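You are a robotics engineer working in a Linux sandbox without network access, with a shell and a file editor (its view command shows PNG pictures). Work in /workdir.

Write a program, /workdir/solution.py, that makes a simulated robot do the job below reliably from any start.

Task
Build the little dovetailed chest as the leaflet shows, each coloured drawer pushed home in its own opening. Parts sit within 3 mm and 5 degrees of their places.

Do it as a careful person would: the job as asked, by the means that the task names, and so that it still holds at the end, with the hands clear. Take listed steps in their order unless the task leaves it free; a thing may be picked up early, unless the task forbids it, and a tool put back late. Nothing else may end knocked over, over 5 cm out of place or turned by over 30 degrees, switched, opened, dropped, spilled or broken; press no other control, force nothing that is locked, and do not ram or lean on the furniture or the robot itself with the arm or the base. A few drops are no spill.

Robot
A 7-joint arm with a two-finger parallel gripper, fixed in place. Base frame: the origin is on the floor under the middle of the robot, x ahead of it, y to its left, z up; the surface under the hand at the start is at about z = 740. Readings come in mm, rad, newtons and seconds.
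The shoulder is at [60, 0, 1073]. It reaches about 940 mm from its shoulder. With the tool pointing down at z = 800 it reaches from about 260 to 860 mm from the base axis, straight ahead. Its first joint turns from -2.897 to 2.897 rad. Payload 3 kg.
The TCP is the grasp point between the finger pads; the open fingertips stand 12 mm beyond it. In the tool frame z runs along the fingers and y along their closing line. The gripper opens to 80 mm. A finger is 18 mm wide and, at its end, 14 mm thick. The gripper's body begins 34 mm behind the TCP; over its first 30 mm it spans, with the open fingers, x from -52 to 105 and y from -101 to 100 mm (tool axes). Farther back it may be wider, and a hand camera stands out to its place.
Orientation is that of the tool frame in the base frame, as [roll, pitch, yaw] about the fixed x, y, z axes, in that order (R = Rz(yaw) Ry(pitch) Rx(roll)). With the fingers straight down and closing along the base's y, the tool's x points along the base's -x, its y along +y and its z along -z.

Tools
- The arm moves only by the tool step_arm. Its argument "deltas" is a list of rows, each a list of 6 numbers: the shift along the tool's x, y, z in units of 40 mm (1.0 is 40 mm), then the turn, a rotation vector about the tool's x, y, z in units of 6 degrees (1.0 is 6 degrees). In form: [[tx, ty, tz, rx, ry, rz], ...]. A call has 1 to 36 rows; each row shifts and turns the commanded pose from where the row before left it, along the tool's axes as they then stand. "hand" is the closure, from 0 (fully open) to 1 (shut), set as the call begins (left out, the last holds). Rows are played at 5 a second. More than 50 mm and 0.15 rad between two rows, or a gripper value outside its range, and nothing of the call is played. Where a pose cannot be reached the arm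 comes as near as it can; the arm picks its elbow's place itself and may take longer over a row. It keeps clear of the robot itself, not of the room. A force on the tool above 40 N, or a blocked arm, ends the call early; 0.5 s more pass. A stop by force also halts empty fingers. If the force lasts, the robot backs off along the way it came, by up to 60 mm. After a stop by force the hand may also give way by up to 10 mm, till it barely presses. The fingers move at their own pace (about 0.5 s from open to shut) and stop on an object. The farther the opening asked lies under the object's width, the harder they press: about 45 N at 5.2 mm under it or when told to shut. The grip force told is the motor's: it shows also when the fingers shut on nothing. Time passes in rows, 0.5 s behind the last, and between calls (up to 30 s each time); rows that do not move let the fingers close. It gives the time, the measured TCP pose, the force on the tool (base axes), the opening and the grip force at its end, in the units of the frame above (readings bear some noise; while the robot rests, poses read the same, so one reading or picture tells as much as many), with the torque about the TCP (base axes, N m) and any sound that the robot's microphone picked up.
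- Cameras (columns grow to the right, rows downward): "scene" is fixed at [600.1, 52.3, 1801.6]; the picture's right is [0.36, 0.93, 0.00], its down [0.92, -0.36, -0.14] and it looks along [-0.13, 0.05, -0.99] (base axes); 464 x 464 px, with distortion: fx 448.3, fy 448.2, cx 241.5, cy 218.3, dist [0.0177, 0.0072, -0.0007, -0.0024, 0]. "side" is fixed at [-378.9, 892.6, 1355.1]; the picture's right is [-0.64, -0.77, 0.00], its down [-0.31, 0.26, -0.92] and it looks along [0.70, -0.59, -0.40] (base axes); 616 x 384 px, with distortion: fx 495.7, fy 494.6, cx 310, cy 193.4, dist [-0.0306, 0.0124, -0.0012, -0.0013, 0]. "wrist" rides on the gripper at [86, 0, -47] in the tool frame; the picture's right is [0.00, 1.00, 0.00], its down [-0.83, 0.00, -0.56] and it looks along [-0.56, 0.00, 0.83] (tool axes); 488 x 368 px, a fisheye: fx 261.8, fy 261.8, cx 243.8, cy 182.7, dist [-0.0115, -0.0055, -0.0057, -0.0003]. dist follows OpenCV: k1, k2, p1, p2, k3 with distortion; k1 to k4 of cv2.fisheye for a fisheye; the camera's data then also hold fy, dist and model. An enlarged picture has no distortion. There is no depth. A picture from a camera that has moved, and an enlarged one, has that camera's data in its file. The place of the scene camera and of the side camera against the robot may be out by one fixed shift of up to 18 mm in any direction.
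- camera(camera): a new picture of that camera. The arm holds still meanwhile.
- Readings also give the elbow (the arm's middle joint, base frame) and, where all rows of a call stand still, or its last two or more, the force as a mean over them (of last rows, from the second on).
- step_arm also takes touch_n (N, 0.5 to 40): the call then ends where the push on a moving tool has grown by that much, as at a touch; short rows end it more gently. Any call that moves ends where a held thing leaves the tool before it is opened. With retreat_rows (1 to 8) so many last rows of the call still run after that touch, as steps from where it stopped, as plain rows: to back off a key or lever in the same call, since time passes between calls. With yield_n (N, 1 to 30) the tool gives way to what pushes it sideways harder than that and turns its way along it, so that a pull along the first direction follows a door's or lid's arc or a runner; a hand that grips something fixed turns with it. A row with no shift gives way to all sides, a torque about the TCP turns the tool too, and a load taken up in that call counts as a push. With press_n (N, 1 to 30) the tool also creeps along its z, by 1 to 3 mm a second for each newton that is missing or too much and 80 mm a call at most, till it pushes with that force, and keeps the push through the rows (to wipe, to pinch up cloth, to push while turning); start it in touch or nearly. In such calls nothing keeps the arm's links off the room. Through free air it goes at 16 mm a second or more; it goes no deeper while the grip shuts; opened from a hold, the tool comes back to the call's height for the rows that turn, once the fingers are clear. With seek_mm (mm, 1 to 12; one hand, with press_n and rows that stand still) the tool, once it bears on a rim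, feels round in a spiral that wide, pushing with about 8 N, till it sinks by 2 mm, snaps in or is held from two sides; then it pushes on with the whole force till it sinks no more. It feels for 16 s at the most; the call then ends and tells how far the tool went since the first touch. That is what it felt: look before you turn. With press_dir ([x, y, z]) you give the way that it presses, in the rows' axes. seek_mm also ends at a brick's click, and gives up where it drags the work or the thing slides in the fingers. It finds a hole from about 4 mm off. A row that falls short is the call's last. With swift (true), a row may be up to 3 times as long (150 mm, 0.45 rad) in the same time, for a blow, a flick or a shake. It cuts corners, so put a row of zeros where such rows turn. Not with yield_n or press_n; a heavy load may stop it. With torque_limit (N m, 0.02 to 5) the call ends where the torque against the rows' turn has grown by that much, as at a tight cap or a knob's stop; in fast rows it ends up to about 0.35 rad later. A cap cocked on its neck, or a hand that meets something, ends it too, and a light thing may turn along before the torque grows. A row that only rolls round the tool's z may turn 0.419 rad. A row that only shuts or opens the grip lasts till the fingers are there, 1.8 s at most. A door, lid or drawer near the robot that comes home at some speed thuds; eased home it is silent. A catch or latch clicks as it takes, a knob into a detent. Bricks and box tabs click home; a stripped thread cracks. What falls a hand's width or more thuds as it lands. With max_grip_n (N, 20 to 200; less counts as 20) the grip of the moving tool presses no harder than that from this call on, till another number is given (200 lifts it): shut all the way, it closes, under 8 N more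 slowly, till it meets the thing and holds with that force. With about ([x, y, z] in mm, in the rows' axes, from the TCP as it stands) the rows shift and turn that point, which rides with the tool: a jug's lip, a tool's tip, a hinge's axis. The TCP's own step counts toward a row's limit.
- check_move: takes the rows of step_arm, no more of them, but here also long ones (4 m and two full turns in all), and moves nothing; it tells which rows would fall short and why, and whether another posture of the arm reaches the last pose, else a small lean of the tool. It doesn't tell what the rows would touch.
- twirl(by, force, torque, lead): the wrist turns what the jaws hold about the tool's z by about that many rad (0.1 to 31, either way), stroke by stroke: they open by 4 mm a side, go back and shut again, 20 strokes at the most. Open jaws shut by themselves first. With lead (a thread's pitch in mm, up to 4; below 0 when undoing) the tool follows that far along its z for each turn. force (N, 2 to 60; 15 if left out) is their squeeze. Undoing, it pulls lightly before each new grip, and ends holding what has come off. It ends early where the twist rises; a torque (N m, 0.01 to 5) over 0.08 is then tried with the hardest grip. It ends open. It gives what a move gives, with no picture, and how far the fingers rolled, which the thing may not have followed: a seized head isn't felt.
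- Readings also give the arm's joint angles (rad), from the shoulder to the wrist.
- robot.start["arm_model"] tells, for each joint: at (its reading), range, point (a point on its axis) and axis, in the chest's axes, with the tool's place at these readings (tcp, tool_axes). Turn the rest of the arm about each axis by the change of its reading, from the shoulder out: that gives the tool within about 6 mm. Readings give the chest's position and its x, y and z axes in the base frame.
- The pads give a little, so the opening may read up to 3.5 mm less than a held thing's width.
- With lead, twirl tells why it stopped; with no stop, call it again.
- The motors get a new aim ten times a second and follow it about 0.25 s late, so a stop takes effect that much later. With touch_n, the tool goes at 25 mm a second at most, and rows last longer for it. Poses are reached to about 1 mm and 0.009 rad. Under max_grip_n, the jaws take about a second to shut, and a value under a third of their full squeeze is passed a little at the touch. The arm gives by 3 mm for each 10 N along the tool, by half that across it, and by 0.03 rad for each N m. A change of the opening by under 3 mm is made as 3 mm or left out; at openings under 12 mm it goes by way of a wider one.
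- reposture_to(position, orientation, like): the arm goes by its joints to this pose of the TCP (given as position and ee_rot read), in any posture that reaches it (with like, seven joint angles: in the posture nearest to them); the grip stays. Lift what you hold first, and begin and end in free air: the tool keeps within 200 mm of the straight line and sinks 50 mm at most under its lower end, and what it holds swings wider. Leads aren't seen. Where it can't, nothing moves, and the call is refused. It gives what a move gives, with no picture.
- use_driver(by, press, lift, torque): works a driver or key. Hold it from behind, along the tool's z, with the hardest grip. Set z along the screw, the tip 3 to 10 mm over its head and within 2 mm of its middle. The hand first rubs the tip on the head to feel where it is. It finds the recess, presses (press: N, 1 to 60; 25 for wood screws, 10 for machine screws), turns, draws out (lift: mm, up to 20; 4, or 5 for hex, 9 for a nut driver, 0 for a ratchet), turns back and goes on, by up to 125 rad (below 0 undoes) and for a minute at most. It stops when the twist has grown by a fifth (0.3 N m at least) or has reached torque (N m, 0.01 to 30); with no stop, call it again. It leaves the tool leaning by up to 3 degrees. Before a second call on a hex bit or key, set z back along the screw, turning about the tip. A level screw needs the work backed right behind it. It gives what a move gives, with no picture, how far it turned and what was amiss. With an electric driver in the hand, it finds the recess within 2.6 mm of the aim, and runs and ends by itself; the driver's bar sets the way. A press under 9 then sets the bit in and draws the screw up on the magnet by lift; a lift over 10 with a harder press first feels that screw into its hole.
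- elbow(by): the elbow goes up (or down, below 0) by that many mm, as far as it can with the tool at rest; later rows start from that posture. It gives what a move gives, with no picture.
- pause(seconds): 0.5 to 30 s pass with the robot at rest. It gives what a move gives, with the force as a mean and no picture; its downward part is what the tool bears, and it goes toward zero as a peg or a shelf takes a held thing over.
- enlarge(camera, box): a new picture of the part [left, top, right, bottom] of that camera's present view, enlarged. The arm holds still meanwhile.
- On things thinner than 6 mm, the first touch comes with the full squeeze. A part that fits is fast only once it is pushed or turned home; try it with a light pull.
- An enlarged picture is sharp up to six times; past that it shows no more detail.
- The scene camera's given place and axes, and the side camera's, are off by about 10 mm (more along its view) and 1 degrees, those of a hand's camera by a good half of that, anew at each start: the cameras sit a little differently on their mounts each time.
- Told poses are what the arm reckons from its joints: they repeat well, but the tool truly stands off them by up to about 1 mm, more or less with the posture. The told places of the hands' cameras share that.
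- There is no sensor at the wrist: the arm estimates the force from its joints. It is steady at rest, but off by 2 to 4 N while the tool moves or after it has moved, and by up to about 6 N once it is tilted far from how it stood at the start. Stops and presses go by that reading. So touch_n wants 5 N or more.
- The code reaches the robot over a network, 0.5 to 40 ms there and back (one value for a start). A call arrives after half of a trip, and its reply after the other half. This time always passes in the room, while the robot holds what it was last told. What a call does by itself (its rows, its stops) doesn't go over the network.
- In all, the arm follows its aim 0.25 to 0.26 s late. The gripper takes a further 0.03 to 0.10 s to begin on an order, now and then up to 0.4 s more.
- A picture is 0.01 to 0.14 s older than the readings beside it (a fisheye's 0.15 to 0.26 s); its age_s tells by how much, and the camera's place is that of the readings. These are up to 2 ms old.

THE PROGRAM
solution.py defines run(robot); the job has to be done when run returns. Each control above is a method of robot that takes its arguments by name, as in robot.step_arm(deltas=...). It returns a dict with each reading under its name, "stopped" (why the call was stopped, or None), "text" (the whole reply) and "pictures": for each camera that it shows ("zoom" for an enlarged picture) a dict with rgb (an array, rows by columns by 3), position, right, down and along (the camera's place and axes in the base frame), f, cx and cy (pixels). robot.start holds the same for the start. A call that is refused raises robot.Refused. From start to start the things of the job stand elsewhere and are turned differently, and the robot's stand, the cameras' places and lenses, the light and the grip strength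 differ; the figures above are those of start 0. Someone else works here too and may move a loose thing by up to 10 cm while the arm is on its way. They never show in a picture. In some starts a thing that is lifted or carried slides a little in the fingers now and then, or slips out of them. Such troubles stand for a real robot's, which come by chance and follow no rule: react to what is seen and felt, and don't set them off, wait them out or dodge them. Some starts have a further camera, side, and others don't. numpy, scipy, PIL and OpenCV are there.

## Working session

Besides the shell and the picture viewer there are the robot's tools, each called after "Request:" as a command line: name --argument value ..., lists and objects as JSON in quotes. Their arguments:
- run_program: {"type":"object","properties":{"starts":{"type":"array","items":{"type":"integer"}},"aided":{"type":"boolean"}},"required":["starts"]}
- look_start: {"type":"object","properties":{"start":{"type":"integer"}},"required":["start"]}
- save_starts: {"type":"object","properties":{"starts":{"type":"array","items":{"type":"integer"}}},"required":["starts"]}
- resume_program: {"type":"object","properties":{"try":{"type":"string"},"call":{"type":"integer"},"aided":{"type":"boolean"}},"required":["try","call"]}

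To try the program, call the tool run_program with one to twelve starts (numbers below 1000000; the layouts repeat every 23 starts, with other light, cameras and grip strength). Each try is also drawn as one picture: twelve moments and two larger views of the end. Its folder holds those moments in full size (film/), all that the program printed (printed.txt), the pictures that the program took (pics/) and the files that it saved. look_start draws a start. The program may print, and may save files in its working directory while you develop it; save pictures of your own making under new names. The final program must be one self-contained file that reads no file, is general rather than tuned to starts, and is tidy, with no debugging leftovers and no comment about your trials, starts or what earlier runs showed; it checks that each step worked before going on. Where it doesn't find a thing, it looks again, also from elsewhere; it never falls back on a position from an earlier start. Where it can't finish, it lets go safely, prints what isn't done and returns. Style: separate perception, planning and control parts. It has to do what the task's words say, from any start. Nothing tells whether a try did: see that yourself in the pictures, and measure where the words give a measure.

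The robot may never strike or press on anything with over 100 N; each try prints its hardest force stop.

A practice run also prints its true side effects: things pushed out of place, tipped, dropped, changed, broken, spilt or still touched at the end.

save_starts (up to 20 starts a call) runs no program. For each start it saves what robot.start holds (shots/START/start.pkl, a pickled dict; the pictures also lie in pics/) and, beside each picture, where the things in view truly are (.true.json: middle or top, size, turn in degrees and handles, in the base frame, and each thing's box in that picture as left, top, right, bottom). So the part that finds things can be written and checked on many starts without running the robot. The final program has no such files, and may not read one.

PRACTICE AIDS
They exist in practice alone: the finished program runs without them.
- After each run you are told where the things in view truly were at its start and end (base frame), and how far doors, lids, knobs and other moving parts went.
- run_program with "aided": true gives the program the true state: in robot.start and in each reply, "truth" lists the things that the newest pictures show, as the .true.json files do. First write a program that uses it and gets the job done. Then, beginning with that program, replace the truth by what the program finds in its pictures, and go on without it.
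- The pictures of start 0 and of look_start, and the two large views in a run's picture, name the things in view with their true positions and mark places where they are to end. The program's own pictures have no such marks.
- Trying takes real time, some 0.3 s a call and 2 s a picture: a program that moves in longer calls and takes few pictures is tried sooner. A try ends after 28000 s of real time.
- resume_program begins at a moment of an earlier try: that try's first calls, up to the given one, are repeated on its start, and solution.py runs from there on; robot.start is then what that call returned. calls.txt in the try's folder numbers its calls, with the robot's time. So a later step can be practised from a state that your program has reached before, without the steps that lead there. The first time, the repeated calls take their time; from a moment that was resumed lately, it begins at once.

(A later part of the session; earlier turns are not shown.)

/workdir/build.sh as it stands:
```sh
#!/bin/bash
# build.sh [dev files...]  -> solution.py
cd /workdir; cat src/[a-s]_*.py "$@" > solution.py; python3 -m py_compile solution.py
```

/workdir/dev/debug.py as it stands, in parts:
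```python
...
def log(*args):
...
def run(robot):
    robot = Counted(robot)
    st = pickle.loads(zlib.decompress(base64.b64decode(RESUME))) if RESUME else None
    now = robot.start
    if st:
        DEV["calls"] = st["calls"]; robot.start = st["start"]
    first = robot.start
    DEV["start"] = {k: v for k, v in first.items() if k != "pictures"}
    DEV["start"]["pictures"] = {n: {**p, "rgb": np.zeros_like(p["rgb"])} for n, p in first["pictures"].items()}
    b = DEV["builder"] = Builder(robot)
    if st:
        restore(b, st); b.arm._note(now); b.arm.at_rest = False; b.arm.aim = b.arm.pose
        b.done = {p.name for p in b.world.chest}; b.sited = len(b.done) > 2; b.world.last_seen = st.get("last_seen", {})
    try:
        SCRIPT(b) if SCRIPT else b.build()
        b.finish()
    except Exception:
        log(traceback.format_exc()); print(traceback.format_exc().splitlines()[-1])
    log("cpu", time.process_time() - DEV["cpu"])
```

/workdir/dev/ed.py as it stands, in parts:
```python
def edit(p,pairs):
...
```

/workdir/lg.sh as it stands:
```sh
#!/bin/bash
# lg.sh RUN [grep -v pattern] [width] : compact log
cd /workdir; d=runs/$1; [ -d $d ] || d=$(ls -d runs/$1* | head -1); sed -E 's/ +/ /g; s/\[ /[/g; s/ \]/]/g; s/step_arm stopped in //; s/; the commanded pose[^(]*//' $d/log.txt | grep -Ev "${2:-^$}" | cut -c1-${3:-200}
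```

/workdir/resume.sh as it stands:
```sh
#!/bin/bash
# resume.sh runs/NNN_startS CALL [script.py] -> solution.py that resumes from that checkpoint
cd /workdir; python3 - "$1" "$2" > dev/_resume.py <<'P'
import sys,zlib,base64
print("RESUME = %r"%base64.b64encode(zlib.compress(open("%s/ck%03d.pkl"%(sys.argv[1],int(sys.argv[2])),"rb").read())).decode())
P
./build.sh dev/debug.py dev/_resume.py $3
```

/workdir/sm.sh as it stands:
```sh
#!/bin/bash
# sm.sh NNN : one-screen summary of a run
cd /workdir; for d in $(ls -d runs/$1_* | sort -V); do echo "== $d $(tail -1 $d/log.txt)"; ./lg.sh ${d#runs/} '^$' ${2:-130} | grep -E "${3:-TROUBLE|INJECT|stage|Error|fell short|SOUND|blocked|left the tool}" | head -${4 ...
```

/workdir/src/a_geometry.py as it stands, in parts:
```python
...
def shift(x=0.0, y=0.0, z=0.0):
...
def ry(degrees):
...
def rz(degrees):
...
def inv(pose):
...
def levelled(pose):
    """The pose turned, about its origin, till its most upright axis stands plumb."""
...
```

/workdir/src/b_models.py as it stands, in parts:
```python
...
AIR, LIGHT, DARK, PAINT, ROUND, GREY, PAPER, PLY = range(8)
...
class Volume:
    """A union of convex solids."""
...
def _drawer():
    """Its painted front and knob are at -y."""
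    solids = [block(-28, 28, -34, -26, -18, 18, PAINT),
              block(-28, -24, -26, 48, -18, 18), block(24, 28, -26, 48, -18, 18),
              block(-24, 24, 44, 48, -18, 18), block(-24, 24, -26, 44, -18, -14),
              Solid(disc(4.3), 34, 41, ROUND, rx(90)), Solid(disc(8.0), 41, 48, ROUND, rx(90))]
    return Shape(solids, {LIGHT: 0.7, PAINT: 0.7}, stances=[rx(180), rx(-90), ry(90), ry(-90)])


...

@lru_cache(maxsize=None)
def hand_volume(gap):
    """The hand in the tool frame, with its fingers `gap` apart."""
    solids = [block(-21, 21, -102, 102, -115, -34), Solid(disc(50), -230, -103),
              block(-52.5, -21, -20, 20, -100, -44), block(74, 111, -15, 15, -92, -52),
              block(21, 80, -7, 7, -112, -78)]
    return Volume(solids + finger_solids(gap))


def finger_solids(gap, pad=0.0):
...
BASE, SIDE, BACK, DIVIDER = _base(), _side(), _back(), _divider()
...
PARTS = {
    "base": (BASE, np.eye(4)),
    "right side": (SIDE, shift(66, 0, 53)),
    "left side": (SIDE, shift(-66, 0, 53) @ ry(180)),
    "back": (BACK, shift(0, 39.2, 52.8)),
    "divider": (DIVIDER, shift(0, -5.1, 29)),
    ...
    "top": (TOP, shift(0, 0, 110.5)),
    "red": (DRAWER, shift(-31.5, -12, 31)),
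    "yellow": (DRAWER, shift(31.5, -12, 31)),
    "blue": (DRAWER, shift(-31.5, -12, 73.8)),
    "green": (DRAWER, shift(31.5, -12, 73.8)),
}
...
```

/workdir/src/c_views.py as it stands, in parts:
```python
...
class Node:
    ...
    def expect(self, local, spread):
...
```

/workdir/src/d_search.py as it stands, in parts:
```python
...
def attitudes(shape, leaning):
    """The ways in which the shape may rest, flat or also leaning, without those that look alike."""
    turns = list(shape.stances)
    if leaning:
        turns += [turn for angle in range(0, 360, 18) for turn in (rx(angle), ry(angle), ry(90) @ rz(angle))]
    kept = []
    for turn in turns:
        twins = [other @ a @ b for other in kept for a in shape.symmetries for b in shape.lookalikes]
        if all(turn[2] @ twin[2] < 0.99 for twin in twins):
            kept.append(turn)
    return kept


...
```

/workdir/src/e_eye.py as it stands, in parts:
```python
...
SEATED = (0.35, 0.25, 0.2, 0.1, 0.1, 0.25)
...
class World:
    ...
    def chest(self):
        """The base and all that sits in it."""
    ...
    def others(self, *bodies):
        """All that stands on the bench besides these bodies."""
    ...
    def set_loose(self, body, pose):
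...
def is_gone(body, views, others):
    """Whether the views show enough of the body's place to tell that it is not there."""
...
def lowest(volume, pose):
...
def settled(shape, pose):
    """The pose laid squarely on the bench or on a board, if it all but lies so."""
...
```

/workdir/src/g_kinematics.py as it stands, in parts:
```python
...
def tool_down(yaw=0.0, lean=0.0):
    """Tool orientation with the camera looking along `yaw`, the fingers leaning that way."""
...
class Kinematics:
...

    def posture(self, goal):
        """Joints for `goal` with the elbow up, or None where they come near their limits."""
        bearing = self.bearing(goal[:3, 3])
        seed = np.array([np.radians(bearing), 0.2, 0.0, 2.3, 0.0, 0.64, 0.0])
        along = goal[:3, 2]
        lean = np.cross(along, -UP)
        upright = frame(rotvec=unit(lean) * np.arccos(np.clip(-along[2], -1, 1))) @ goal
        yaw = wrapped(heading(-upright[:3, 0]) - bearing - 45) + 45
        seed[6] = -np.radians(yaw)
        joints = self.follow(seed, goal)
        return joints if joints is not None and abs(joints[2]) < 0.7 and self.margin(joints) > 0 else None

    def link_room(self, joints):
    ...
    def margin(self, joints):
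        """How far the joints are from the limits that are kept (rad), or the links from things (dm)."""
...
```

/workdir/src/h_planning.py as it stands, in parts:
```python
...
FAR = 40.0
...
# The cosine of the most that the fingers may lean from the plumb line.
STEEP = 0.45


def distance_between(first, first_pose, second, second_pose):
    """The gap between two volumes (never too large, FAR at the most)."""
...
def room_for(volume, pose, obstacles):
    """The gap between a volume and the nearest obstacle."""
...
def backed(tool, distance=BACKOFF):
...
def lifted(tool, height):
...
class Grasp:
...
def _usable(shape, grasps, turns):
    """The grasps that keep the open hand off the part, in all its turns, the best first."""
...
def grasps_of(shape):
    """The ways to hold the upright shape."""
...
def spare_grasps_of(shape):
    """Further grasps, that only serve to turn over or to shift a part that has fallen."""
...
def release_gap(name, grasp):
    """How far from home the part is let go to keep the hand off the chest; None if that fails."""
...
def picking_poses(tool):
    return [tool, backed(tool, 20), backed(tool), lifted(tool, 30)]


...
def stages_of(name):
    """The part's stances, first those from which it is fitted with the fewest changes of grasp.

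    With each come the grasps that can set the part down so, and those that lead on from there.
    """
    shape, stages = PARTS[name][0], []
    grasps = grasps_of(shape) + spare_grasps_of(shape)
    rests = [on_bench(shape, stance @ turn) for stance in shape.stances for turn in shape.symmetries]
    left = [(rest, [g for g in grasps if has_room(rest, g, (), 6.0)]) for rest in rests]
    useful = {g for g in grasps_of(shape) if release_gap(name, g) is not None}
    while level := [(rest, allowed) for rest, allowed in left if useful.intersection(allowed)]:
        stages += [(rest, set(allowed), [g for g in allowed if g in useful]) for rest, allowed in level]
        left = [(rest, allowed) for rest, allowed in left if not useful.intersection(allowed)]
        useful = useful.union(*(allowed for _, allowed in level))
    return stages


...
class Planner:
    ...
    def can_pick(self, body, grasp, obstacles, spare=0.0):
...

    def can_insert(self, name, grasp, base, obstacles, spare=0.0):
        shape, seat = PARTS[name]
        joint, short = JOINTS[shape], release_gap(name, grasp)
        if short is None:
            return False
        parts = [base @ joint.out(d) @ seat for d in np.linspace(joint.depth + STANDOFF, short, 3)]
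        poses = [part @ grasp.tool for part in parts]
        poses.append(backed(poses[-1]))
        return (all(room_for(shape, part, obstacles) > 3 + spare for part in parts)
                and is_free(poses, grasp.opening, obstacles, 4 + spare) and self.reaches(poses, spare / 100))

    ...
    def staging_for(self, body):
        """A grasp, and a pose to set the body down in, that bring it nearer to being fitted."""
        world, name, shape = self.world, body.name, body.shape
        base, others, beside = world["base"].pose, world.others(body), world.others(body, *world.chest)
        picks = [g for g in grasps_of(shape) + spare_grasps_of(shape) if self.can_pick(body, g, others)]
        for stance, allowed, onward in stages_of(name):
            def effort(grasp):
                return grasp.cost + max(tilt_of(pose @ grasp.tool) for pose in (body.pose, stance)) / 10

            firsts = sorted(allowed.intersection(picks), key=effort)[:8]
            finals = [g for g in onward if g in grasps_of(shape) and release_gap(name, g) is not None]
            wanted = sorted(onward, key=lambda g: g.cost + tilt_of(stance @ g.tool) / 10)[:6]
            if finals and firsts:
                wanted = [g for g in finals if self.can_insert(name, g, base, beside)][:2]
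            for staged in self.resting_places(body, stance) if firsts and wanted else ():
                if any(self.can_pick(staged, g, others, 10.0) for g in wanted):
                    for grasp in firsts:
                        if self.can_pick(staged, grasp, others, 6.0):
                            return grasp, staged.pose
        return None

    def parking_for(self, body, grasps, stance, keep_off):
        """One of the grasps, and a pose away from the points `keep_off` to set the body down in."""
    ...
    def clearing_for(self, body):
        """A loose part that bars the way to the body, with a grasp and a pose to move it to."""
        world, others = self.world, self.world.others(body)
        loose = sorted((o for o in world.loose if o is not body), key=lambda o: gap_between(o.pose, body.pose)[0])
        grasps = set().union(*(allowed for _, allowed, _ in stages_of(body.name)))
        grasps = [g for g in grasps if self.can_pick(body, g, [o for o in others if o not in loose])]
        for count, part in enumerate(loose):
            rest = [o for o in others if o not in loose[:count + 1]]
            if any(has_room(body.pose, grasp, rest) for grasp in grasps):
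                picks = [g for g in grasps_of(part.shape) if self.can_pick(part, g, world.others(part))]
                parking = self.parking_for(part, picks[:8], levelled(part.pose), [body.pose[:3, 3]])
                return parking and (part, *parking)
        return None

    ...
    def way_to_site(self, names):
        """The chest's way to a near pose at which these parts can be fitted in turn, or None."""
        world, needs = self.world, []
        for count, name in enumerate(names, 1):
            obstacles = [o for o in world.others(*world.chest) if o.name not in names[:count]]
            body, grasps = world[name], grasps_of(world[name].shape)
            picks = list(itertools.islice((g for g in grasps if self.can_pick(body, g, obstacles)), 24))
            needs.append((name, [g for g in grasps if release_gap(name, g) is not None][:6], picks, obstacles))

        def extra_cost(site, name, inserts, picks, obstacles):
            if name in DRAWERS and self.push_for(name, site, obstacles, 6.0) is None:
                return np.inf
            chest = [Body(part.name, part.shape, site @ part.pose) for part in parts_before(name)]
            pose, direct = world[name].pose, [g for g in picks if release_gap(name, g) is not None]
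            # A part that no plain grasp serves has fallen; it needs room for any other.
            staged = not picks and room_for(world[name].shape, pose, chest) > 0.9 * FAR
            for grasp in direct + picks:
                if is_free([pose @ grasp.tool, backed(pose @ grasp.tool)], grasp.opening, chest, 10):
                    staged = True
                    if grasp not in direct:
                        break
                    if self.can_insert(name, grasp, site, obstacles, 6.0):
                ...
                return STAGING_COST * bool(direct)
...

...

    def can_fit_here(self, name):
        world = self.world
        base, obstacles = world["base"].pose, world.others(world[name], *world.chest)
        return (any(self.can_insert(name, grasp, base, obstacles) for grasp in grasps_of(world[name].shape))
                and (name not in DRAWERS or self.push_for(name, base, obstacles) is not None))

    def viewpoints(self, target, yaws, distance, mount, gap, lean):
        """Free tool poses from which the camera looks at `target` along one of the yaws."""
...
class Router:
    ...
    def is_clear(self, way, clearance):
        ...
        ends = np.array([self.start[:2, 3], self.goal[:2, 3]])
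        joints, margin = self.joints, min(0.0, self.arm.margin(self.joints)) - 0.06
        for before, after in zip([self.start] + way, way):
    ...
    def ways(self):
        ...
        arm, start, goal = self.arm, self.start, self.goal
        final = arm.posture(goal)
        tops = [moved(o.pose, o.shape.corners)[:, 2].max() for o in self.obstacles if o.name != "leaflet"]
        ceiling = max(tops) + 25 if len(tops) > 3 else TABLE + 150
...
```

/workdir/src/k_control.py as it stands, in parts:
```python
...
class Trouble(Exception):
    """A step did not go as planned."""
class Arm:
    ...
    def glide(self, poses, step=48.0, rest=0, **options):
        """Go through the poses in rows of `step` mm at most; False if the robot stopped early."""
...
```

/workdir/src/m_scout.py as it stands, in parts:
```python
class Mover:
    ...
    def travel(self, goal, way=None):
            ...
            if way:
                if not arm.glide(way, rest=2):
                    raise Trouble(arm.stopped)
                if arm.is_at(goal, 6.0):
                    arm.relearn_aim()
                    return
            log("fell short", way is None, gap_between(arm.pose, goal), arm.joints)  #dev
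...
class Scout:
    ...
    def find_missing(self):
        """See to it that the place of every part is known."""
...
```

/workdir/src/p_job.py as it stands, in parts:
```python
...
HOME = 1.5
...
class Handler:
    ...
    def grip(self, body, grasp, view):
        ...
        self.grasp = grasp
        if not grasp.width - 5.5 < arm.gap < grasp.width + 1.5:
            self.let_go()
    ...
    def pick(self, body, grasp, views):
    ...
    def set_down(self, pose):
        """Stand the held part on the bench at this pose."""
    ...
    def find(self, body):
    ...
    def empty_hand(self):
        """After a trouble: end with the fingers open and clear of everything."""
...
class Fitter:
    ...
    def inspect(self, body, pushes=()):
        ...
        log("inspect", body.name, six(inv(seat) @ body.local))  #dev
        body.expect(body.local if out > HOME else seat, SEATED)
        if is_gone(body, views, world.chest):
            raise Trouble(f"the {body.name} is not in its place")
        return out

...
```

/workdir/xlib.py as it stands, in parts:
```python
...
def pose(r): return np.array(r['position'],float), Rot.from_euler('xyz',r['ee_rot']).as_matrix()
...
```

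View /workdir/v/a.png

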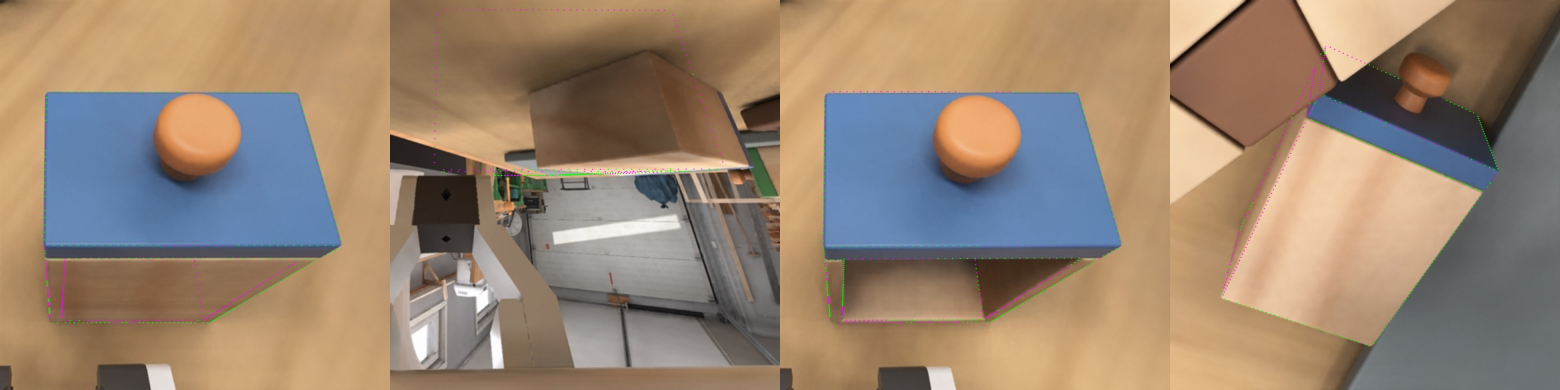

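```bash
cd /workdir && python3 - <<'E'
exec(open('dev/ed.py').read())
edit('src/b_models.py',[
("{LIGHT: 0.7, PAINT: 0.7}, stances=","{LIGHT: 0.7, PAINT: 0.7}, lookalikes=[ry(180)],\n                 stances="),
("shift(-31.5, -12, 31)","shift(-31.5, -11.6, 31)"),("shift(31.5, -12, 31)","shift(31.5, -11.6, 31)"),
("shift(-31.5, -12, 73.8)","shift(-31.5, -11.6, 73.8)"),("shift(31.5, -12, 73.8)","shift(31.5, -11.6, 73.8)"),
])
edit('src/d_search.py',[
("""    kept = []
    for turn in turns:
        twins = [other @ a @ b for other in kept for a in shape.symmetries for b in shape.lookalikes]
""","""    kept, lookalikes = [], shape.lookalikes if leaning or shape is SIDE else [np.eye(4)]
    for turn in turns:
        twins = [other @ a @ b for other in kept for a in shape.symmetries for b in lookalikes]
"""),
])
edit('src/g_kinematics.py',[
('''    def posture(self, goal):
        """Joints for `goal` with the elbow up, or None where they come near their limits."""''',
'''    def posture(self, goal, slack=0.0):
        """Joints for `goal` with the elbow up, or None where they come near their limits."""'''),
("        return joints if joints is not None and abs(joints[2]) < 0.7 and self.margin(joints) > 0 else None\n",
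"""        fits = joints is not None and abs(joints[2]) < 0.7 + 5 * slack and self.margin(joints) > -slack
        return joints if fits else None
"""),
])
edit('src/h_planning.py',[
("return [tool, backed(tool, 20), backed(tool), lifted(tool, 30)]","return [tool, lifted(tool, 30), backed(tool, 20), backed(tool)]"),
("        final = arm.posture(goal)\n","        final = arm.posture(goal, SLACK)\n"),
("min(0.0, self.arm.margin(self.joints)) - 0.06","min(0.0, self.arm.margin(self.joints)) - SLACK"),
("STEEP = 0.45\n","STEEP = 0.45\n# How much nearer to its limits than planned the arm may go.\nSLACK = 0.07\n"),
('''            body, grasps = world[name], grasps_of(world[name].shape)
            picks = list(itertools.islice((g for g in grasps if self.can_pick(body, g, obstacles)), 24))
            needs.append((name, [g for g in grasps if release_gap(name, g) is not None][:6], picks, obstacles))
''','''            picks = list(itertools.islice(self.picks_of(world[name], obstacles), 30))
            needs.append((name, fitting_grasps(name)[:6], picks, obstacles))
'''),
('''            pose, direct = world[name].pose, [g for g in picks if release_gap(name, g) is not None]
            # A part that no plain grasp serves has fallen; it needs room for any other.
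            staged = not picks and room_for(world[name].shape, pose, chest) > 0.9 * FAR
''','''            pose, direct, staged = world[name].pose, [g for g in picks if g in fitting_grasps(name)], not picks
'''),
('''@lru_cache(maxsize=None)
def pushes_of(name):''','''@lru_cache(maxsize=None)
def fitting_grasps(name):
    """The grasps with which the part can be put into the chest."""
    return [grasp for grasp in grasps_of(PARTS[name][0]) if release_gap(name, grasp) is not None]


@lru_cache(maxsize=None)
def pushes_of(name):'''),
("    useful = {g for g in grasps_of(shape) if release_gap(name, g) is not None}\n","    useful = set(fitting_grasps(name))\n"),
("finals = [g for g in onward if g in grasps_of(shape) and release_gap(name, g) is not None]","finals = [g for g in onward if g in fitting_grasps(name)]"),
('''    def can_insert(self, name,''','''    def picks_of(self, body, obstacles):
        """The grasps that can pick the body up and lead on from there, the plain ones first."""
        useful = set().union(*(allowed for _, allowed, _ in stages_of(body.name)))
        return (grasp for grasp in grasps_of(body.shape) + spare_grasps_of(body.shape)
                if grasp in useful and self.can_pick(body, grasp, obstacles))

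    def can_insert(self, name,'''),
("        picks = [g for g in grasps_of(shape) + spare_grasps_of(shape) if self.can_pick(body, g, others)]\n","        picks = list(self.picks_of(body, others))\n"),
('''        grasps = set().union(*(allowed for _, allowed, _ in stages_of(body.name)))
        grasps = [g for g in grasps if self.can_pick(body, g, [o for o in others if o not in loose])]
''','''        grasps = list(self.picks_of(body, [o for o in others if o not in loose]))
'''),
("                picks = [g for g in grasps_of(part.shape) if self.can_pick(part, g, world.others(part))]\n                parking = self.parking_for(part, picks[:8],",
 "                picks = list(itertools.islice(self.picks_of(part, world.others(part)), 8))\n                parking = self.parking_for(part, picks,"),
('''    def can_fit_here(self, name):
        world = self.world
        base, obstacles = world["base"].pose, world.others(world[name], *world.chest)
        return (any(self.can_insert(name, grasp, base, obstacles) for grasp in grasps_of(world[name].shape))
''','''    def can_fit_here(self, name):
        """Whether the chest stands so that the part can be picked up and put in."""
        world = self.world
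        base, obstacles = world["base"].pose, world.others(world[name], *world.chest)
        return (any(self.picks_of(world[name], world.others(*world.loose)))
                and any(self.can_insert(name, grasp, base, obstacles) for grasp in fitting_grasps(name))
'''),
])
edit('src/m_scout.py',[
('''                if not arm.glide(way, rest=2):
                    raise Trouble(arm.stopped)
''','''                if not arm.glide(way, rest=2):
                    reason = arm.stopped
                    arm.glide([lifted(arm.pose, 60)], step=10, touch_n=20)
                    raise Trouble(reason)
'''),
])
edit('src/p_job.py',[
("if not grasp.width - 5.5 < arm.gap < grasp.width + 1.5:","if not max(grasp.width - 5.5, 1.5) < arm.gap < grasp.width + 1.5:"),
('''        body.expect(body.local if out > HOME else seat, SEATED)
        if is_gone(body, views, world.chest):
            raise Trouble(f"the {body.name} is not in its place")
''','''        gone = is_gone(body, views, world.chest)
        body.expect(body.local, SEATED)
        if gone:
            raise Trouble(f"the {body.name} is not in its place")
'''),
])
E
grep -n "inspect" runs/027_start1/log.txt | sed -E 's/ +/ /g' | cut -c1-100; grep -E "grip " runs/027_*/log.txt | awk '{print $4,$5,$6}' | sed -E 's/ \[.*//' | awk '{k=$1; v=$NF; if(!(k in lo)||v<lo[k])lo[k]=v; if(v>hi[k])hi[k]=v} END{for(k in lo)print k,lo[k],hi[k]}'
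```

```text
53:[78 158s] inspect right side [ 0.24 0.21 0.24 0.15 -0.05 0.2 ]
79:[122 212s] inspect left side [-0.25 -0.03 -0.51 -0.51 -0.27 0.15]
100:[169 256s] inspect back [ 0.3 0.04 0.27 0.05 -0.83 0.04]
124:[217 319s] inspect divider [ 0.14 0.05 1.12 0.04 -0.15 0.22]
148:[253 369s] inspect shelf [ 0.58 0.66 -0.02 0.19 -0.02 -0.07]
159:[265 381s] inspect shelf [ 0.81 0.6 -0.1 -0.05 -0.05 -0.2 ]
170:[277 393s] inspect shelf [ 0.83 0.56 -0.11 0. -0.04 -0.51]
187:[316 435s] inspect top [ 0.26 -0.15 0.06 -0.28 -0.11 -0.25]
212:[349 481s] inspect red [ 0.06 -51.35 -0.32 2.34 0.02 0.12]
216:[358 497s] inspect red [ 0.45 0.09 -0.01 -0.57 -0.05 -0.58]
241:[406 564s] inspect yellow [ -0.09 -51.2 -0.3 1.91 -0. -0.42]
245:[415 579s] inspect yellow [-0.17 -0.18 -0.09 -1.29 -0.03 -0.1 ]
265:[448 620s] inspect blue [ 0.43 -27.65 -0.23 0.46 0.1 0.8 ]
269:[457 633s] inspect blue [ 0.05 0.78 0.02 -0.29 -0.1 -0.32]
289:[488 669s] inspect green [ 0.13 -27.11 -0.24 0.32 -0.01 0.61]
293:[497 682s] inspect green [-0.67 -0.26 0.13 -0.42 0. -0.92]
309:[509 696s] inspect green [-0.95 -0.52 0.35 -0.54 0.05 -0.76]
325:[521 709s] inspect green [-0.81 -0.27 0.18 -0.39 0.03 -0.59]
divider 5.40 6.10
left 11.90 12.20
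shelf 5.90 6.10
red 56.00 56.20
yellow 4.10 56.20
right 11.90 12.20
back 5.90 6.10
top 13.90 14.10
green 56.00 56.00
blue 0.00 56.20
```

```bash
cd /workdir && cat > dev/d_all.py <<'E'
DROPS = {"side": .25, "back": .6, "divider": .6, "shelf": .6, "top": .6, "red": .3, "yellow": .3, "blue": .3, "green": .3}
ROWS = (2, 14)
E
./build.sh dev/debug.py dev/d_all.py
```

```text
(no output)
```

Request:
run_program --starts '[17,18,19,20]'

```text
start 17: the program ran to its end; ended at 1134 s after 638 calls; force stops 0; side effects: none; picture: runs/028_start17/film.png
truly, at the start (base frame, mm): chest base middle [565.0, 307.0, 753.0], turned 53.0 degrees; chest side middle [555.0, 644.0, 803.0], turned 88.0 degrees; chest side middle [553.0, 580.0, 803.0], turned -92.0 degrees; chest back panel middle [462.0, 598.0, 791.0], turned -92.0 degrees; chest divider middle [370.0, 481.0, 772.0], turned -92.0 degrees; chest shelf middle [365.0, 645.0, 772.0], turned -20.0 degrees; chest top middle [520.0, 483.0, 768.0], turned -2.0 degrees; red brad drawer middle [558.0, 9.0, 769.0], turned -159.0 degrees; yellow brad drawer middle [447.0, 38.0, 769.0], turned -161.0 degrees; blue brad drawer middle [406.0, -86.0, 769.0], turned 113.0 degrees; green brad drawer middle [576.0, 140.0, 766.0], turned -106.0 degrees; drawer board middle [453.0, 16.0, 745.0], turned -88.0 degrees
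truly, at the end (base frame, mm): chest base middle [478.0, 278.0, 753.0], turned 126.0 degrees; chest side middle [517.0, 225.0, 806.0], turned -54.0 degrees; chest side middle [439.0, 331.0, 806.0], turned 127.0 degrees; chest back panel middle [446.0, 255.0, 806.0], turned -54.0 degrees; chest divider middle [482.0, 281.0, 782.0], turned -54.0 degrees; chest shelf middle [482.0, 281.0, 824.0], turned -54.0 degrees; chest top middle [479.0, 277.0, 864.0], turned -54.0 degrees; red brad drawer middle [506.0, 260.0, 784.0], turned 126.0 degrees; yellow brad drawer middle [469.0, 310.0, 784.0], turned 126.0 degrees; blue brad drawer middle [506.0, 259.0, 827.0], turned 126.0 degrees; green brad drawer middle [469.0, 310.0, 827.0], turned 126.0 degrees; chest leaflet middle [800.0, 318.0, 873.0], turned -94.0 degrees; carcase board middle [462.0, 553.0, 751.0], turned -92.0 degrees; drawer board middle [453.0, 16.0, 745.0], turned -88.0 degrees

start 18: the program ran to its end; ended at 798 s after 360 calls; force stops 0; side effects: none; picture: runs/028_start18/film.png
truly, at the start (base frame, mm): chest base middle [428.0, 504.0, 753.0], turned -9.0 degrees; chest side middle [202.0, 789.0, 803.0], turned 119.0 degrees; chest side middle [234.0, 733.0, 803.0], turned -61.0 degrees; chest back panel middle [146.0, 701.0, 791.0], turned -61.0 degrees; chest divider middle [128.0, 553.0, 772.0], turned -61.0 degrees; chest shelf middle [40.0, 699.0, 772.0], turned 84.0 degrees; chest top middle [284.0, 644.0, 768.0], turned 25.0 degrees; red brad drawer middle [616.0, 284.0, 769.0], turned -45.0 degrees; yellow brad drawer middle [397.0, 261.0, 769.0], turned -28.0 degrees; blue brad drawer middle [536.0, 108.0, 767.0], turned -146.0 degrees; green brad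 drawer middle [504.0, 314.0, 769.0], turned 69.0 degrees; carcase board middle [170.0, 663.0, 751.0], turned -61.0 degrees; drawer board middle [532.0, 274.0, 745.0], turned -45.0 degrees
truly, at the end (base frame, mm): chest base middle [429.0, 534.0, 753.0], turned 50.0 degrees; chest side middle [336.0, 759.0, 752.0], turned 29.0 degrees; chest side middle [471.0, 584.0, 806.0], turned 50.0 degrees; chest back panel middle [146.0, 701.0, 791.0], turned -61.0 degrees; chest divider middle [128.0, 553.0, 772.0], turned -61.0 degrees; chest shelf middle [40.0, 699.0, 772.0], turned 84.0 degrees; chest top middle [286.0, 641.0, 768.0], turned 21.0 degrees; red brad drawer middle [616.0, 284.0, 769.0], turned -45.0 degrees; yellow brad drawer middle [397.0, 261.0, 769.0], turned -28.0 degrees; blue brad drawer middle [536.0, 108.0, 767.0], turned -146.0 degrees; green brad drawer middle [504.0, 314.0, 769.0], turned 69.0 degrees; carcase board middle [170.0, 663.0, 751.0], turned -61.0 degrees; chest leaflet middle [589.0, 728.0, 873.0], turned -45.0 degrees
<run_path>.Trouble: the left side cannot be gripped

start 19: the program ran to its end; ended at 1073 s after 620 calls; force stops 0; side effects: none; picture: runs/028_start19/film.png
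truly, at the start (base frame, mm): chest base middle [576.0, 62.0, 753.0], turned 174.0 degrees; chest side middle [544.0, 453.0, 803.0], turned 99.0 degrees; chest side middle [554.0, 390.0, 803.0], turned -81.0 degrees; chest back panel middle [461.0, 391.0, 791.0], turned -81.0 degrees; chest divider middle [392.0, 259.0, 772.0], turned -81.0 degrees; chest shelf middle [346.0, 469.0, 770.0], turned 8.0 degrees; chest top middle [588.0, 262.0, 768.0], turned -67.0 degrees; red brad drawer middle [603.0, -290.0, 769.0], turned -179.0 degrees; yellow brad drawer middle [329.0, -258.0, 768.0], turned 122.0 degrees; blue brad drawer middle [490.0, -244.0, 769.0], turned -63.0 degrees; green brad drawer middle [544.0, -145.0, 769.0], turned -93.0 degrees; drawer board middle [475.0, -193.0, 745.0], turned -93.0 degrees
truly, at the end (base frame, mm): chest base middle [514.0, 64.0, 753.0], turned 55.0 degrees; chest side middle [476.0, 10.0, 806.0], turned -125.0 degrees; chest side middle [553.0, 118.0, 806.0], turned 55.0 degrees; chest back panel middle [482.0, 87.0, 806.0], turned 55.0 degrees; chest divider middle [519.0, 61.0, 782.0], turned -125.0 degrees; chest shelf middle [518.0, 62.0, 824.0], turned 55.0 degrees; chest top middle [515.0, 65.0, 864.0], turned -125.0 degrees; red brad drawer middle [506.0, 32.0, 784.0], turned 55.0 degrees; yellow brad drawer middle [542.0, 83.0, 784.0], turned 55.0 degrees; blue brad drawer middle [505.0, 32.0, 827.0], turned 55.0 degrees; green brad drawer middle [542.0, 84.0, 827.0], turned 55.0 degrees; chest leaflet middle [832.0, 82.0, 873.0], turned -86.0 degrees; drawer board middle [475.0, -193.0, 745.0], turned -93.0 degrees; carcase board middle [469.0, 347.0, 751.0], turned -81.0 degrees

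start 20: the program ran to its end; ended at 1246 s after 458 calls; force stops 0; side effects: none; picture: runs/028_start20/film.png
truly, at the start (base frame, mm): chest base middle [484.0, 292.0, 753.0], turned 163.0 degrees; chest side middle [550.0, 666.0, 803.0], turned 101.0 degrees; chest side middle [563.0, 603.0, 803.0], turned -79.0 degrees; chest back panel middle [470.0, 600.0, 791.0], turned -79.0 degrees; chest divider middle [407.0, 465.0, 772.0], turned -79.0 degrees; chest shelf middle [379.0, 560.0, 772.0], turned 63.0 degrees; chest top middle [589.0, 461.0, 768.0], turned -160.0 degrees; red brad drawer middle [607.0, -55.0, 769.0], turned 60.0 degrees; yellow brad drawer middle [326.0, 135.0, 766.0], turned -120.0 degrees; blue brad drawer middle [450.0, -35.0, 769.0], turned -63.0 degrees; green brad drawer middle [581.0, 116.0, 769.0], turned -160.0 degrees; carcase board middle [480.0, 556.0, 751.0], turned -79.0 degrees
truly, at the end (base frame, mm): chest base middle [484.0, 291.0, 753.0], turned 133.0 degrees; chest side middle [530.0, 243.0, 806.0], turned -47.0 degrees; chest side middle [439.0, 339.0, 806.0], turned 133.0 degrees; chest back panel middle [718.0, 595.0, 743.0], turned -106.0 degrees; chest divider middle [421.0, 432.0, 756.0], turned 101.0 degrees; chest shelf middle [379.0, 561.0, 772.0], turned 63.0 degrees; chest top middle [589.0, 461.0, 768.0], turned -160.0 degrees; red brad drawer middle [607.0, -55.0, 769.0], turned 60.0 degrees; yellow brad drawer middle [326.0, 135.0, 766.0], turned -120.0 degrees; blue brad drawer middle [450.0, -35.0, 769.0], turned -63.0 degrees; green brad drawer middle [581.0, 116.0, 769.0], turned -160.0 degrees; carcase board middle [480.0, 556.0, 751.0], turned -79.0 degrees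; chest leaflet middle [826.0, 249.0, 873.0], turned -94.0 degrees
<run_path>.Trouble: the back cannot be gripped
```

```bash
cd /workdir; ./sm.sh 028 130 '' 30
```

```text
== runs/028_start17 [638 1134s] cpu 303.14
[142 294s] INJECT back (507.30 482.50 914.30) 0.00
[142 298s] TROUBLE the part has slipped out of the fingers
[165 363s] stage back 79.60 [-45. 13.06 -0.] 32.41 [346.02 292.46 804.6 64.07 72.47 -64.07]
[186 408s] TROUBLE the back is not where it was
[208 466s] stage back 6 [-48. 0. -25.] 26.52 [646.2 382.74 804.6 -95.56 47.56 95.56]
[274 558s] INJECT divider (514.50 305.50 823.50) 0.00
[274 562s] TROUBLE the part has slipped out of the fingers
[425 816s] stage yellow 56 [0. 0. 8.] 0.35 [586.43 349.42 758. 0. 0. 126.24]
[435 832s] INJECT yellow (467.40 69.90 828.50) 0.00
[435 836s] TROUBLE the part has slipped out of the fingers
[454 888s] stage yellow 56 [0. 0. 8.] 0.36 [586.42 348.9 758. 0. 0. 126.12]
[564 1040s] stage green 4 [26. 9. 11.] 18.94 [586.03 348.1 758. 0. 0. 126.08]
== runs/028_start18 [360 798s] cpu 216.78
[103 192s] INJECT left side (222.60 773.30 867.10) 0.00
[103 196s] TROUBLE the part has slipped out of the fingers
[125 249s] stage left side 62 [9. 0. 54.5] 15.06 [349.2 394.98 746. 104.2 -37.76 104.2]
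[133 266s] STOPPED row 4: the held thing left the tool(0.30 0.80 0.10)
[133 266s] TROUBLE the part has slipped out of the fingers
[156 323s] stage left side 62 [9. 0. 54.5] 15.03 [349.35 394.97 746. 104.22 -37.74 104.22]
[164 336s] STOPPED row 4: the held thing left the tool(0.40 0.90 -0.20)
[164 336s] TROUBLE the part has slipped out of the fingers
[187 394s] stage left side 62 [7. 0. -54.5] 0.12 [709.43 454.77 746. -116.29 -20.71 -116.29]
[195 406s] STOPPED row 3: the held thing left the tool(1.80 2.60 -0.50)
[195 406s] TROUBLE the part has slipped out of the fingers
[218 463s] stage left side 62 [9. 0. -54.5] 15.00 [349.21 394.86 746. 39.16 -83.68 39.16]
[226 475s] STOPPED row 4: the held thing left the tool(0.00 -0.70 1.70)
[226 475s] TROUBLE the part has slipped out of the fingers
[258 585s] stage left side 62 [10.06 0. -54.5] 25.14 [529.3 454.78 791.7 61.39 169.21 0.]
[266 600s] TROUBLE the fingers missed the left side
[278 621s] stage left side 62 [10.06 0. -54.5] 28.08 [529.3 454.57 791.7 169.21 -61.38 -0.]
[286 637s] TROUBLE the fingers missed the left side
[296 652s] TROUBLE the left side is not where it was
[319 706s] stage left side 62 [10.06 0. -54.5] 31.25 [529.5 454.81 791.7 169.25 -61.27 -0.]
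[328 724s] TROUBLE the fingers missed the left side
[338 740s] TROUBLE the left side is not where it was
[360 798s] TROUBLE the left side cannot be gripped
== runs/028_start19 [620 1073s] cpu 264.34
[134 241s] INJECT back (497.80 155.60 952.20) 0.00
[134 244s] TROUBLE the part has slipped out of the fingers
[204 364s] INJECT divider (428.10 265.50 875.30) 0.00
[204 366s] TROUBLE the part has slipped out of the fingers
[304 510s] INJECT top (583.30 244.40 911.30) 0.00
[304 513s] TROUBLE the part has slipped out of the fingers
[398 677s] stage yellow 56 [0. -23. 11.] 7.09 [655.06 -32.82 758. 0. 0. -4.81]
[424 719s] INJECT yellow (644.20 -2.00 915.60) 0.00
[424 723s] TROUBLE the part has slipped out of the fingers
[490 842s] INJECT blue (528.90 -187.90 847.30) 0.00
[490 846s] TROUBLE the part has slipped out of the fingers
== runs/028_start20 [458 1246s] cpu 394.91
[106 212s] INJECT left side (543.20 663.90 923.30) 0.00
[106 216s] TROUBLE the part has slipped out of the fingers
[171 329s] INJECT back (469.90 472.10 935.40) 0.00
[171 332s] TROUBLE the part has slipped out of the fingers
[193 398s] stage back 79.60 [-25. 13.04 -0.] 28.87 [306.52 468.97 804.6 -79.13 62.34 79.13]
[217 448s] TROUBLE the back is not where it was
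[250 561s] stage back 79.60 [-25. 13.06 -0.] 58.21 [696.79 528.69 804.6 -118.37 17.27 118.37]
[276 623s] TROUBLE the back is not where it was
[299 696s] TROUBLE the back cannot be gripped
[322 774s] TROUBLE the back cannot be gripped
[345 853s] TROUBLE the back cannot be gripped
[369 944s] TROUBLE the back cannot be gripped
[392 1019s] TROUBLE the back cannot be gripped
[414 1093s] TROUBLE the back cannot be gripped
[435 1169s] TROUBLE the back cannot be gripped
[458 1246s] TROUBLE the back cannot be gripped
```

```bash
cd /workdir; X='paint|calib|find|gone|watch|line up|probe|slide|entered|checkpoint|check chest|candidates'; ./lg.sh 028_start18 "$X" 140 | awk '/^\[125 /{f=1} f' | head -24; echo; ./lg.sh 028_start20 "$X" 140 | awk '/^\[193 /{f=1} f' | head -26; echo;  ./lg.sh 028_start17 "$X" 140 | awk '/^\[165 /{f=1} f' | head -24
```

```text
[125 249s] locate left side (0.83 0.85) 18.56 [205.37 740.64 767.97 -90.07 -52.92 -90.15]
[125 249s] stage left side 62 [9. 0. 54.5] 15.06 [349.2 394.98 746. 104.2 -37.76 104.2]
[128 259s] hover left side 0.90 (0.22 0.01)
[131 263s] grip left side 60.60 [0.4 -1.5 -0.8]
[133 266s] STOPPED row 4: the held thing left the tool(0.30 0.80 0.10)
[133 266s] TROUBLE the part has slipped out of the fingers
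[150 309s] locate left side (0.86) 4.42 [212.04 745.31 768.22 -100.57 -41.98 -100.77]
[152 314s] locate left side (0.87 0.86) 12.07 [211.84 745.32 768.03 -100.53 -41.88 -100.71]
[154 317s] locate left side (0.88) 6.54 [211.25 745.34 767.79 -100.65 -41.81 -100.26]
[156 323s] locate left side (0.85 0.87) 17.06 [211.65 745.04 767.92 -100.6 -42.01 -100.64]
[156 323s] stage left side 62 [9. 0. 54.5] 15.03 [349.35 394.97 746. 104.22 -37.74 104.22]
[159 329s] hover left side 0.87 (0.07 0.05)
[162 333s] grip left side 60.30 [-0.5 0.1 0.8]
[164 336s] STOPPED row 4: the held thing left the tool(0.40 0.90 -0.20)
[164 336s] TROUBLE the part has slipped out of the fingers
[181 380s] locate left side (0.86) 4.97 [228.26 758.26 768.31 -112.09 -26.92 -112.4]
[183 386s] locate left side (0.86 0.86) 16.56 [227.89 758.31 768.23 -112.18 -26.87 -112.32]
[185 388s] locate left side (0.88) 9.09 [227.48 758.31 767.66 -112.1 -26.71 -112.33]
[187 394s] locate left side (0.89 0.86) 13.90 [227.75 758.27 767.83 -112.14 -26.81 -112.34]
[187 394s] stage left side 62 [7. 0. -54.5] 0.12 [709.43 454.77 746. -116.29 -20.71 -116.29]
[190 399s] hover left side 0.90 (0.17 0.05)
[193 403s] grip left side 60.60 [-1.1 -1. 6.5]
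[195 406s] STOPPED row 3: the held thing left the tool(1.80 2.60 -0.50)
[195 406s] TROUBLE the part has slipped out of the fingers

[193 398s] locate back (0.83 0.72) inf [507.98 508.04 764. 53.52 88.93 87.62]
[193 398s] stage back 79.60 [-25. 13.04 -0.] 28.87 [306.52 468.97 804.6 -79.13 62.34 79.13]
[196 416s] hover back 0.78 (0.41 0.18)
[206 425s] grip back 78.20 [-1.7 -0.4 0.9]
[209 433s] set down 0.91 [-0.12 0.01 0.13 0.23 -0.27 -0.28]
[212 437s] landed [-0.8 1.1 1.9] [-0.77 -0.61 0.69 0.17 -0.15 0.11]
[217 448s] locate back (0.17) inf [280.2 460.93 802.95 -69.93 71.68 76.67]
[217 448s] TROUBLE the back is not where it was
[233 500s] locate back (0.91) inf [351.6 444.14 756.68 89.49 -11.85 8.9]
[235 505s] locate back (0.90 0.76) inf [351.45 444.3 756.73 89.51 -11.85 8.94]
[244 543s] locate divider (0.82) 6.58 [419.58 433.02 754.82 73.89 75.4 -68.31]
[246 549s] locate divider (0.78 0.76) 15.82 [419.43 433.19 754.45 74.03 74.18 -68.13]
[248 553s] locate back (0.75) inf [351.14 444.21 756.55 89.38 -11.7 8.99]
[250 561s] locate back (0.76 0.90) inf [351.37 444.26 756.52 89.45 -11.74 8.99]
[250 561s] stage back 79.60 [-25. 13.06 -0.] 58.21 [696.79 528.69 804.6 -118.37 17.27 118.37]
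[253 573s] hover back 0.90 (0.32 0.03)
[259 579s] grip back 78.50 [-1.3 -0.7 1.1]
[262 588s] set down 0.88 [-0.09 -0.12 0.1 -0.91 -0.29 0.46]
[265 592s] landed [-2.2 0. 6.] [-0.94 -0.61 -1.1 -0.17 -0.01 0.2]
[270 601s] locate back (0.39) inf [705.06 519.22 800.72 -107.87 -4.18 119.55]
[272 606s] locate back (0.40 0.12) inf [704.7 515.99 804.56 -107.13 -4.66 120.11]
[276 623s] locate back (0.40 0.13 0.08) inf [704.78 516.03 804.29 -107.17 -4.91 120.13]
[276 623s] TROUBLE the back is not where it was
[293 678s] locate back (0.90) inf [716.45 596.37 741.35 76.04 57.33 57.21]
[295 685s] locate back (0.89 0.95) inf [716.48 596.42 741.28 76.08 57.37 57.28]
[297 688s] locate back (0.95) inf [716.07 596.56 741.01 76.23 57.41 57.29]

[165 363s] locate back (0.92 0.87) inf [536.18 553.19 774.33 55.15 84.14 66.54]
[165 363s] stage back 79.60 [-45. 13.06 -0.] 32.41 [346.02 292.46 804.6 64.07 72.47 -64.07]
[169 381s] hover back 0.92 (0.08 0.03)
[174 386s] grip back 78.70 [0. -1.2 2.2]
[178 398s] set down 0.82 [0.46 -0.02 0.12 0.23 0.02 -0.19]
[181 402s] landed [-3.1 -0.5 2.5] [0.14 0.23 -0.41 0.09 0.05 0.05]
[186 408s] locate back (0.27) inf [347.4 297.33 799.71 58.74 61.15 -59.79]
[186 408s] TROUBLE the back is not where it was
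[202 454s] locate back (0.79) inf [377.38 293.99 799.14 -60.81 86.52 92.14]
[204 460s] locate back (0.76 0.74) inf [377.34 294.08 799.07 -60.51 86.7 92.64]
[206 461s] locate back (0.77) inf [377.2 294.25 799.15 -60.32 86.44 92.79]
[208 466s] locate back (0.76 0.67) inf [377.19 294.37 798.89 -60.37 86.45 92.79]
[208 466s] stage back 6 [-48. 0. -25.] 26.52 [646.2 382.74 804.6 -95.56 47.56 95.56]
[211 475s] hover back 0.86 (0.07 0.03)
[214 478s] grip back 6.00 [-3.6 0.7 -1.]
[217 483s] set down 0.78 [0.22 -0.04 0.12 -0.09 -0.09 -0.08]
[220 486s] landed [-2.5 -1.3 3.4] [-0.07 0.24 -0.17 -0.18 -0.13 -0.02]
[224 491s] locate back (0.67) inf [646.79 383.02 804.39 -95.43 47.56 95.61]
[226 498s] locate back (0.64 0.72) inf [646.4 383. 804.87 -95.61 47.64 95.41]
[226 498s] grasp back 3.00 [0. 0. 26.] 30.00
[229 504s] hover back 0.69 (0.39 0.09)
[232 508s] grip back 6.00 [-0.5 -0.9 -1.3]
[261 535s] inspect back [0.06 -0.02 -0.11 0.01 -0.09 -0.2]
[263 541s] locate divider (0.76) 24.41 [369.75 480.24 771.29 -0.08 0.28 88.35]
```

```bash
cd /workdir && for d in runs/02[5-8]_*; do grep -h -A7 -E "stage (left|right) side" $d/log.txt | grep -E "stage|grip |set down|left the" | sed -E 's/ +/ /g; s/step_arm stopped in //; s/; the commanded pose[^(]*//' | cut -c1-120 | sed "s|^|${d#runs/} |" | head -12; done; python3 mont.py v/a.png 3 0.5 runs/028_start18/o128* runs/028_start18/o190* runs/028_start18/o258*
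```

```text
026_start0 [119 269s] stage right side 62 [-10.06 0. 54.5 ] 46.44 [674.91 210.76 791.7 0. 0. 119.94]
026_start0 [126 288s] grip right side 60.70 [0. 0.7 0.3]
026_start0 [129 296s] set down 0.87 [ 0.11 0.04 -0.02 0.15 0.04 -0.26]
028_start18 [125 249s] stage left side 62 [ 9. 0. 54.5] 15.06 [349.2 394.98 746. 104.2 -37.76 104.2 ]
028_start18 [131 263s] grip left side 60.60 [ 0.4 -1.5 -0.8]
028_start18 [133 266s] STOPPED row 4: the held thing left the tool(0.30 0.80 0.10)
028_start18 [156 323s] stage left side 62 [ 9. 0. 54.5] 15.03 [349.35 394.97 746. 104.22 -37.74 104.22]
028_start18 [162 333s] grip left side 60.30 [-0.5 0.1 0.8]
028_start18 [164 336s] STOPPED row 4: the held thing left the tool(0.40 0.90 -0.20)
028_start18 [187 394s] stage left side 62 [ 7. 0. -54.5] 0.12 [ 709.43 454.77 746. -116.29 -20.71 -116.29]
028_start18 [193 403s] grip left side 60.60 [-1.1 -1. 6.5]
028_start18 [195 406s] STOPPED row 3: the held thing left the tool(1.80 2.60 -0.50)
028_start18 [218 463s] stage left side 62 [ 9. 0. -54.5] 15.00 [349.21 394.86 746. 39.16 -83.68 39.16]
028_start18 [224 472s] grip left side 60.50 [-1.3 -1.7 1.1]
028_start18 [226 475s] STOPPED row 4: the held thing left the tool(0.00 -0.70 1.70)
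```

View /workdir/v/a.png

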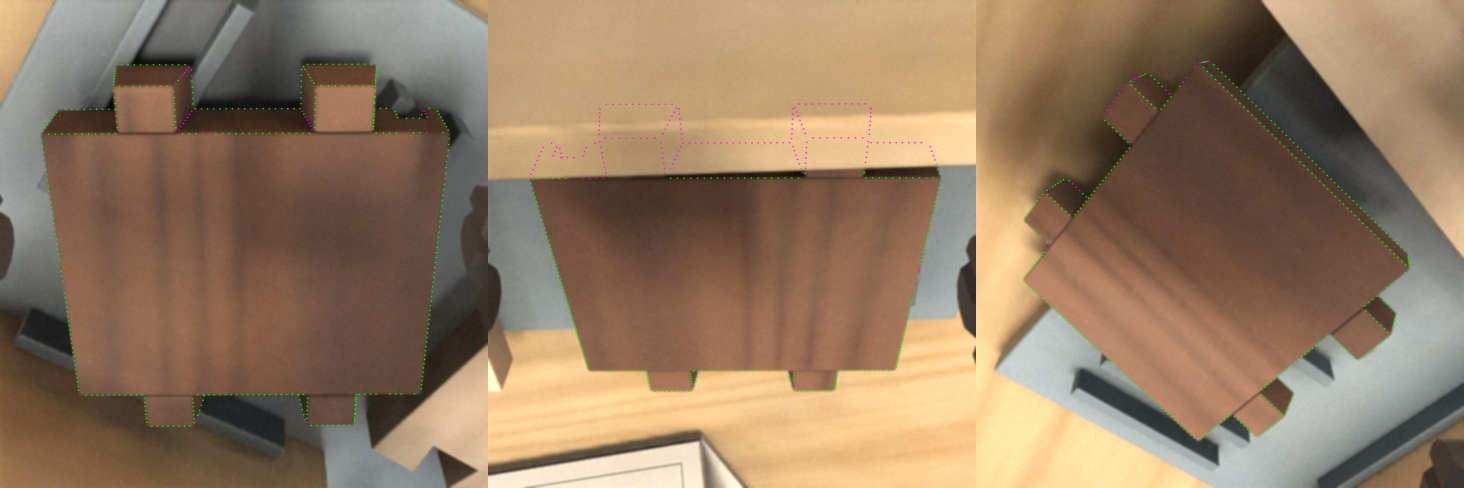

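```bash
cd /workdir && ls runs/028_start18/ck* | tr '\n' ' '; cat > dev/s_pins.py <<'E'

def SCRIPT(b):
    w, h, p = b.world, b.handler, b.planner
    b.handler.empty_hand(); b.scout.find_missing()
    def grasp(body, lean, clear=1.0):
        stance = ry(90) if body.pose[2, 0] < 0 else ry(-90)
        fingers = Volume(finger_solids(62))
        for x in np.arange(50.5, 60, 0.5):
            gs = []
            for s, flip in itertools.product((-1, 1), (0, 180)):
                tool = shift(s * x) @ tool_down(0, s * lean) @ rz(flip)
                tool = lifted(tool, lowest(SIDE, stance) + clear - lowest(fingers, tool))
                gs.append(Grasp(inv(stance) @ tool, 62, 0, low=True))
            gs = _usable(SIDE, gs, [np.eye(4)])
            if gs:
                ok = [g for g in gs if p.can_pick(body, g, w.others(body), 0.01)]
                log("GRASP lean", lean, "x", x, len(gs), len(ok), "outer up" if body.pose[2, 0] > 0 else "inner up")
                return ok
    for lean in (0, 30, -30, 45, -45, 0, 30, -30):
        try:
            b.scout.find_missing()
            body = w["left side"]
            views = h.find(body)
            w.set_loose(body, settled(body.shape, body.pose))
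            gs = grasp(body, lean)
            park = p.parking_for(body, gs, levelled(body.pose), [w["base"].pose[:3, 3]])
            if not park:
                continue
            h.pick(body, park[0], views)
            h.set_down(park[1])
            log("HELD", lean)
        except Trouble as t:
            log("TROUBLE", t)
            h.empty_hand()
E
./resume.sh runs/028_start18 133 dev/s_pins.py; grep -E '^ *13[3-4] ' runs/028_start18/calls.txt
```

```text
runs/028_start18/ck045.pkl runs/028_start18/ck079.pkl runs/028_start18/ck103.pkl runs/028_start18/ck133.pkl runs/028_start18/ck164.pkl runs/028_start18/ck195.pkl runs/028_start18/ck226.pkl runs/028_start18/ck266.pkl runs/028_start18/ck286.pkl runs/028_start18/ck296.pkl runs/028_start18/ck328.pkl runs/028_start18/ck338.pkl 133 265.6 s step_arm
134 266.6 s step_arm
```

```bash
cd /workdir && sed -i 's/        b.done = {p.name for p in b.world.chest};/        b.arm.held_width = max(b.arm.gap, 4.0) if b.world.load else 0.0\n        b.done = {p.name for p in b.world.chest};/' dev/debug.py && sed -i 's/        SCRIPT(b) if SCRIPT else b.build()/        if st and b.world.load and b.arm.has_dropped and not SCRIPT:\n            b.handler.empty_hand(); b.review()\n        SCRIPT(b) if SCRIPT else b.build()/' dev/debug.py && ./resume.sh runs/028_start18 133 dev/s_pins.py
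```

```text
(no output)
```

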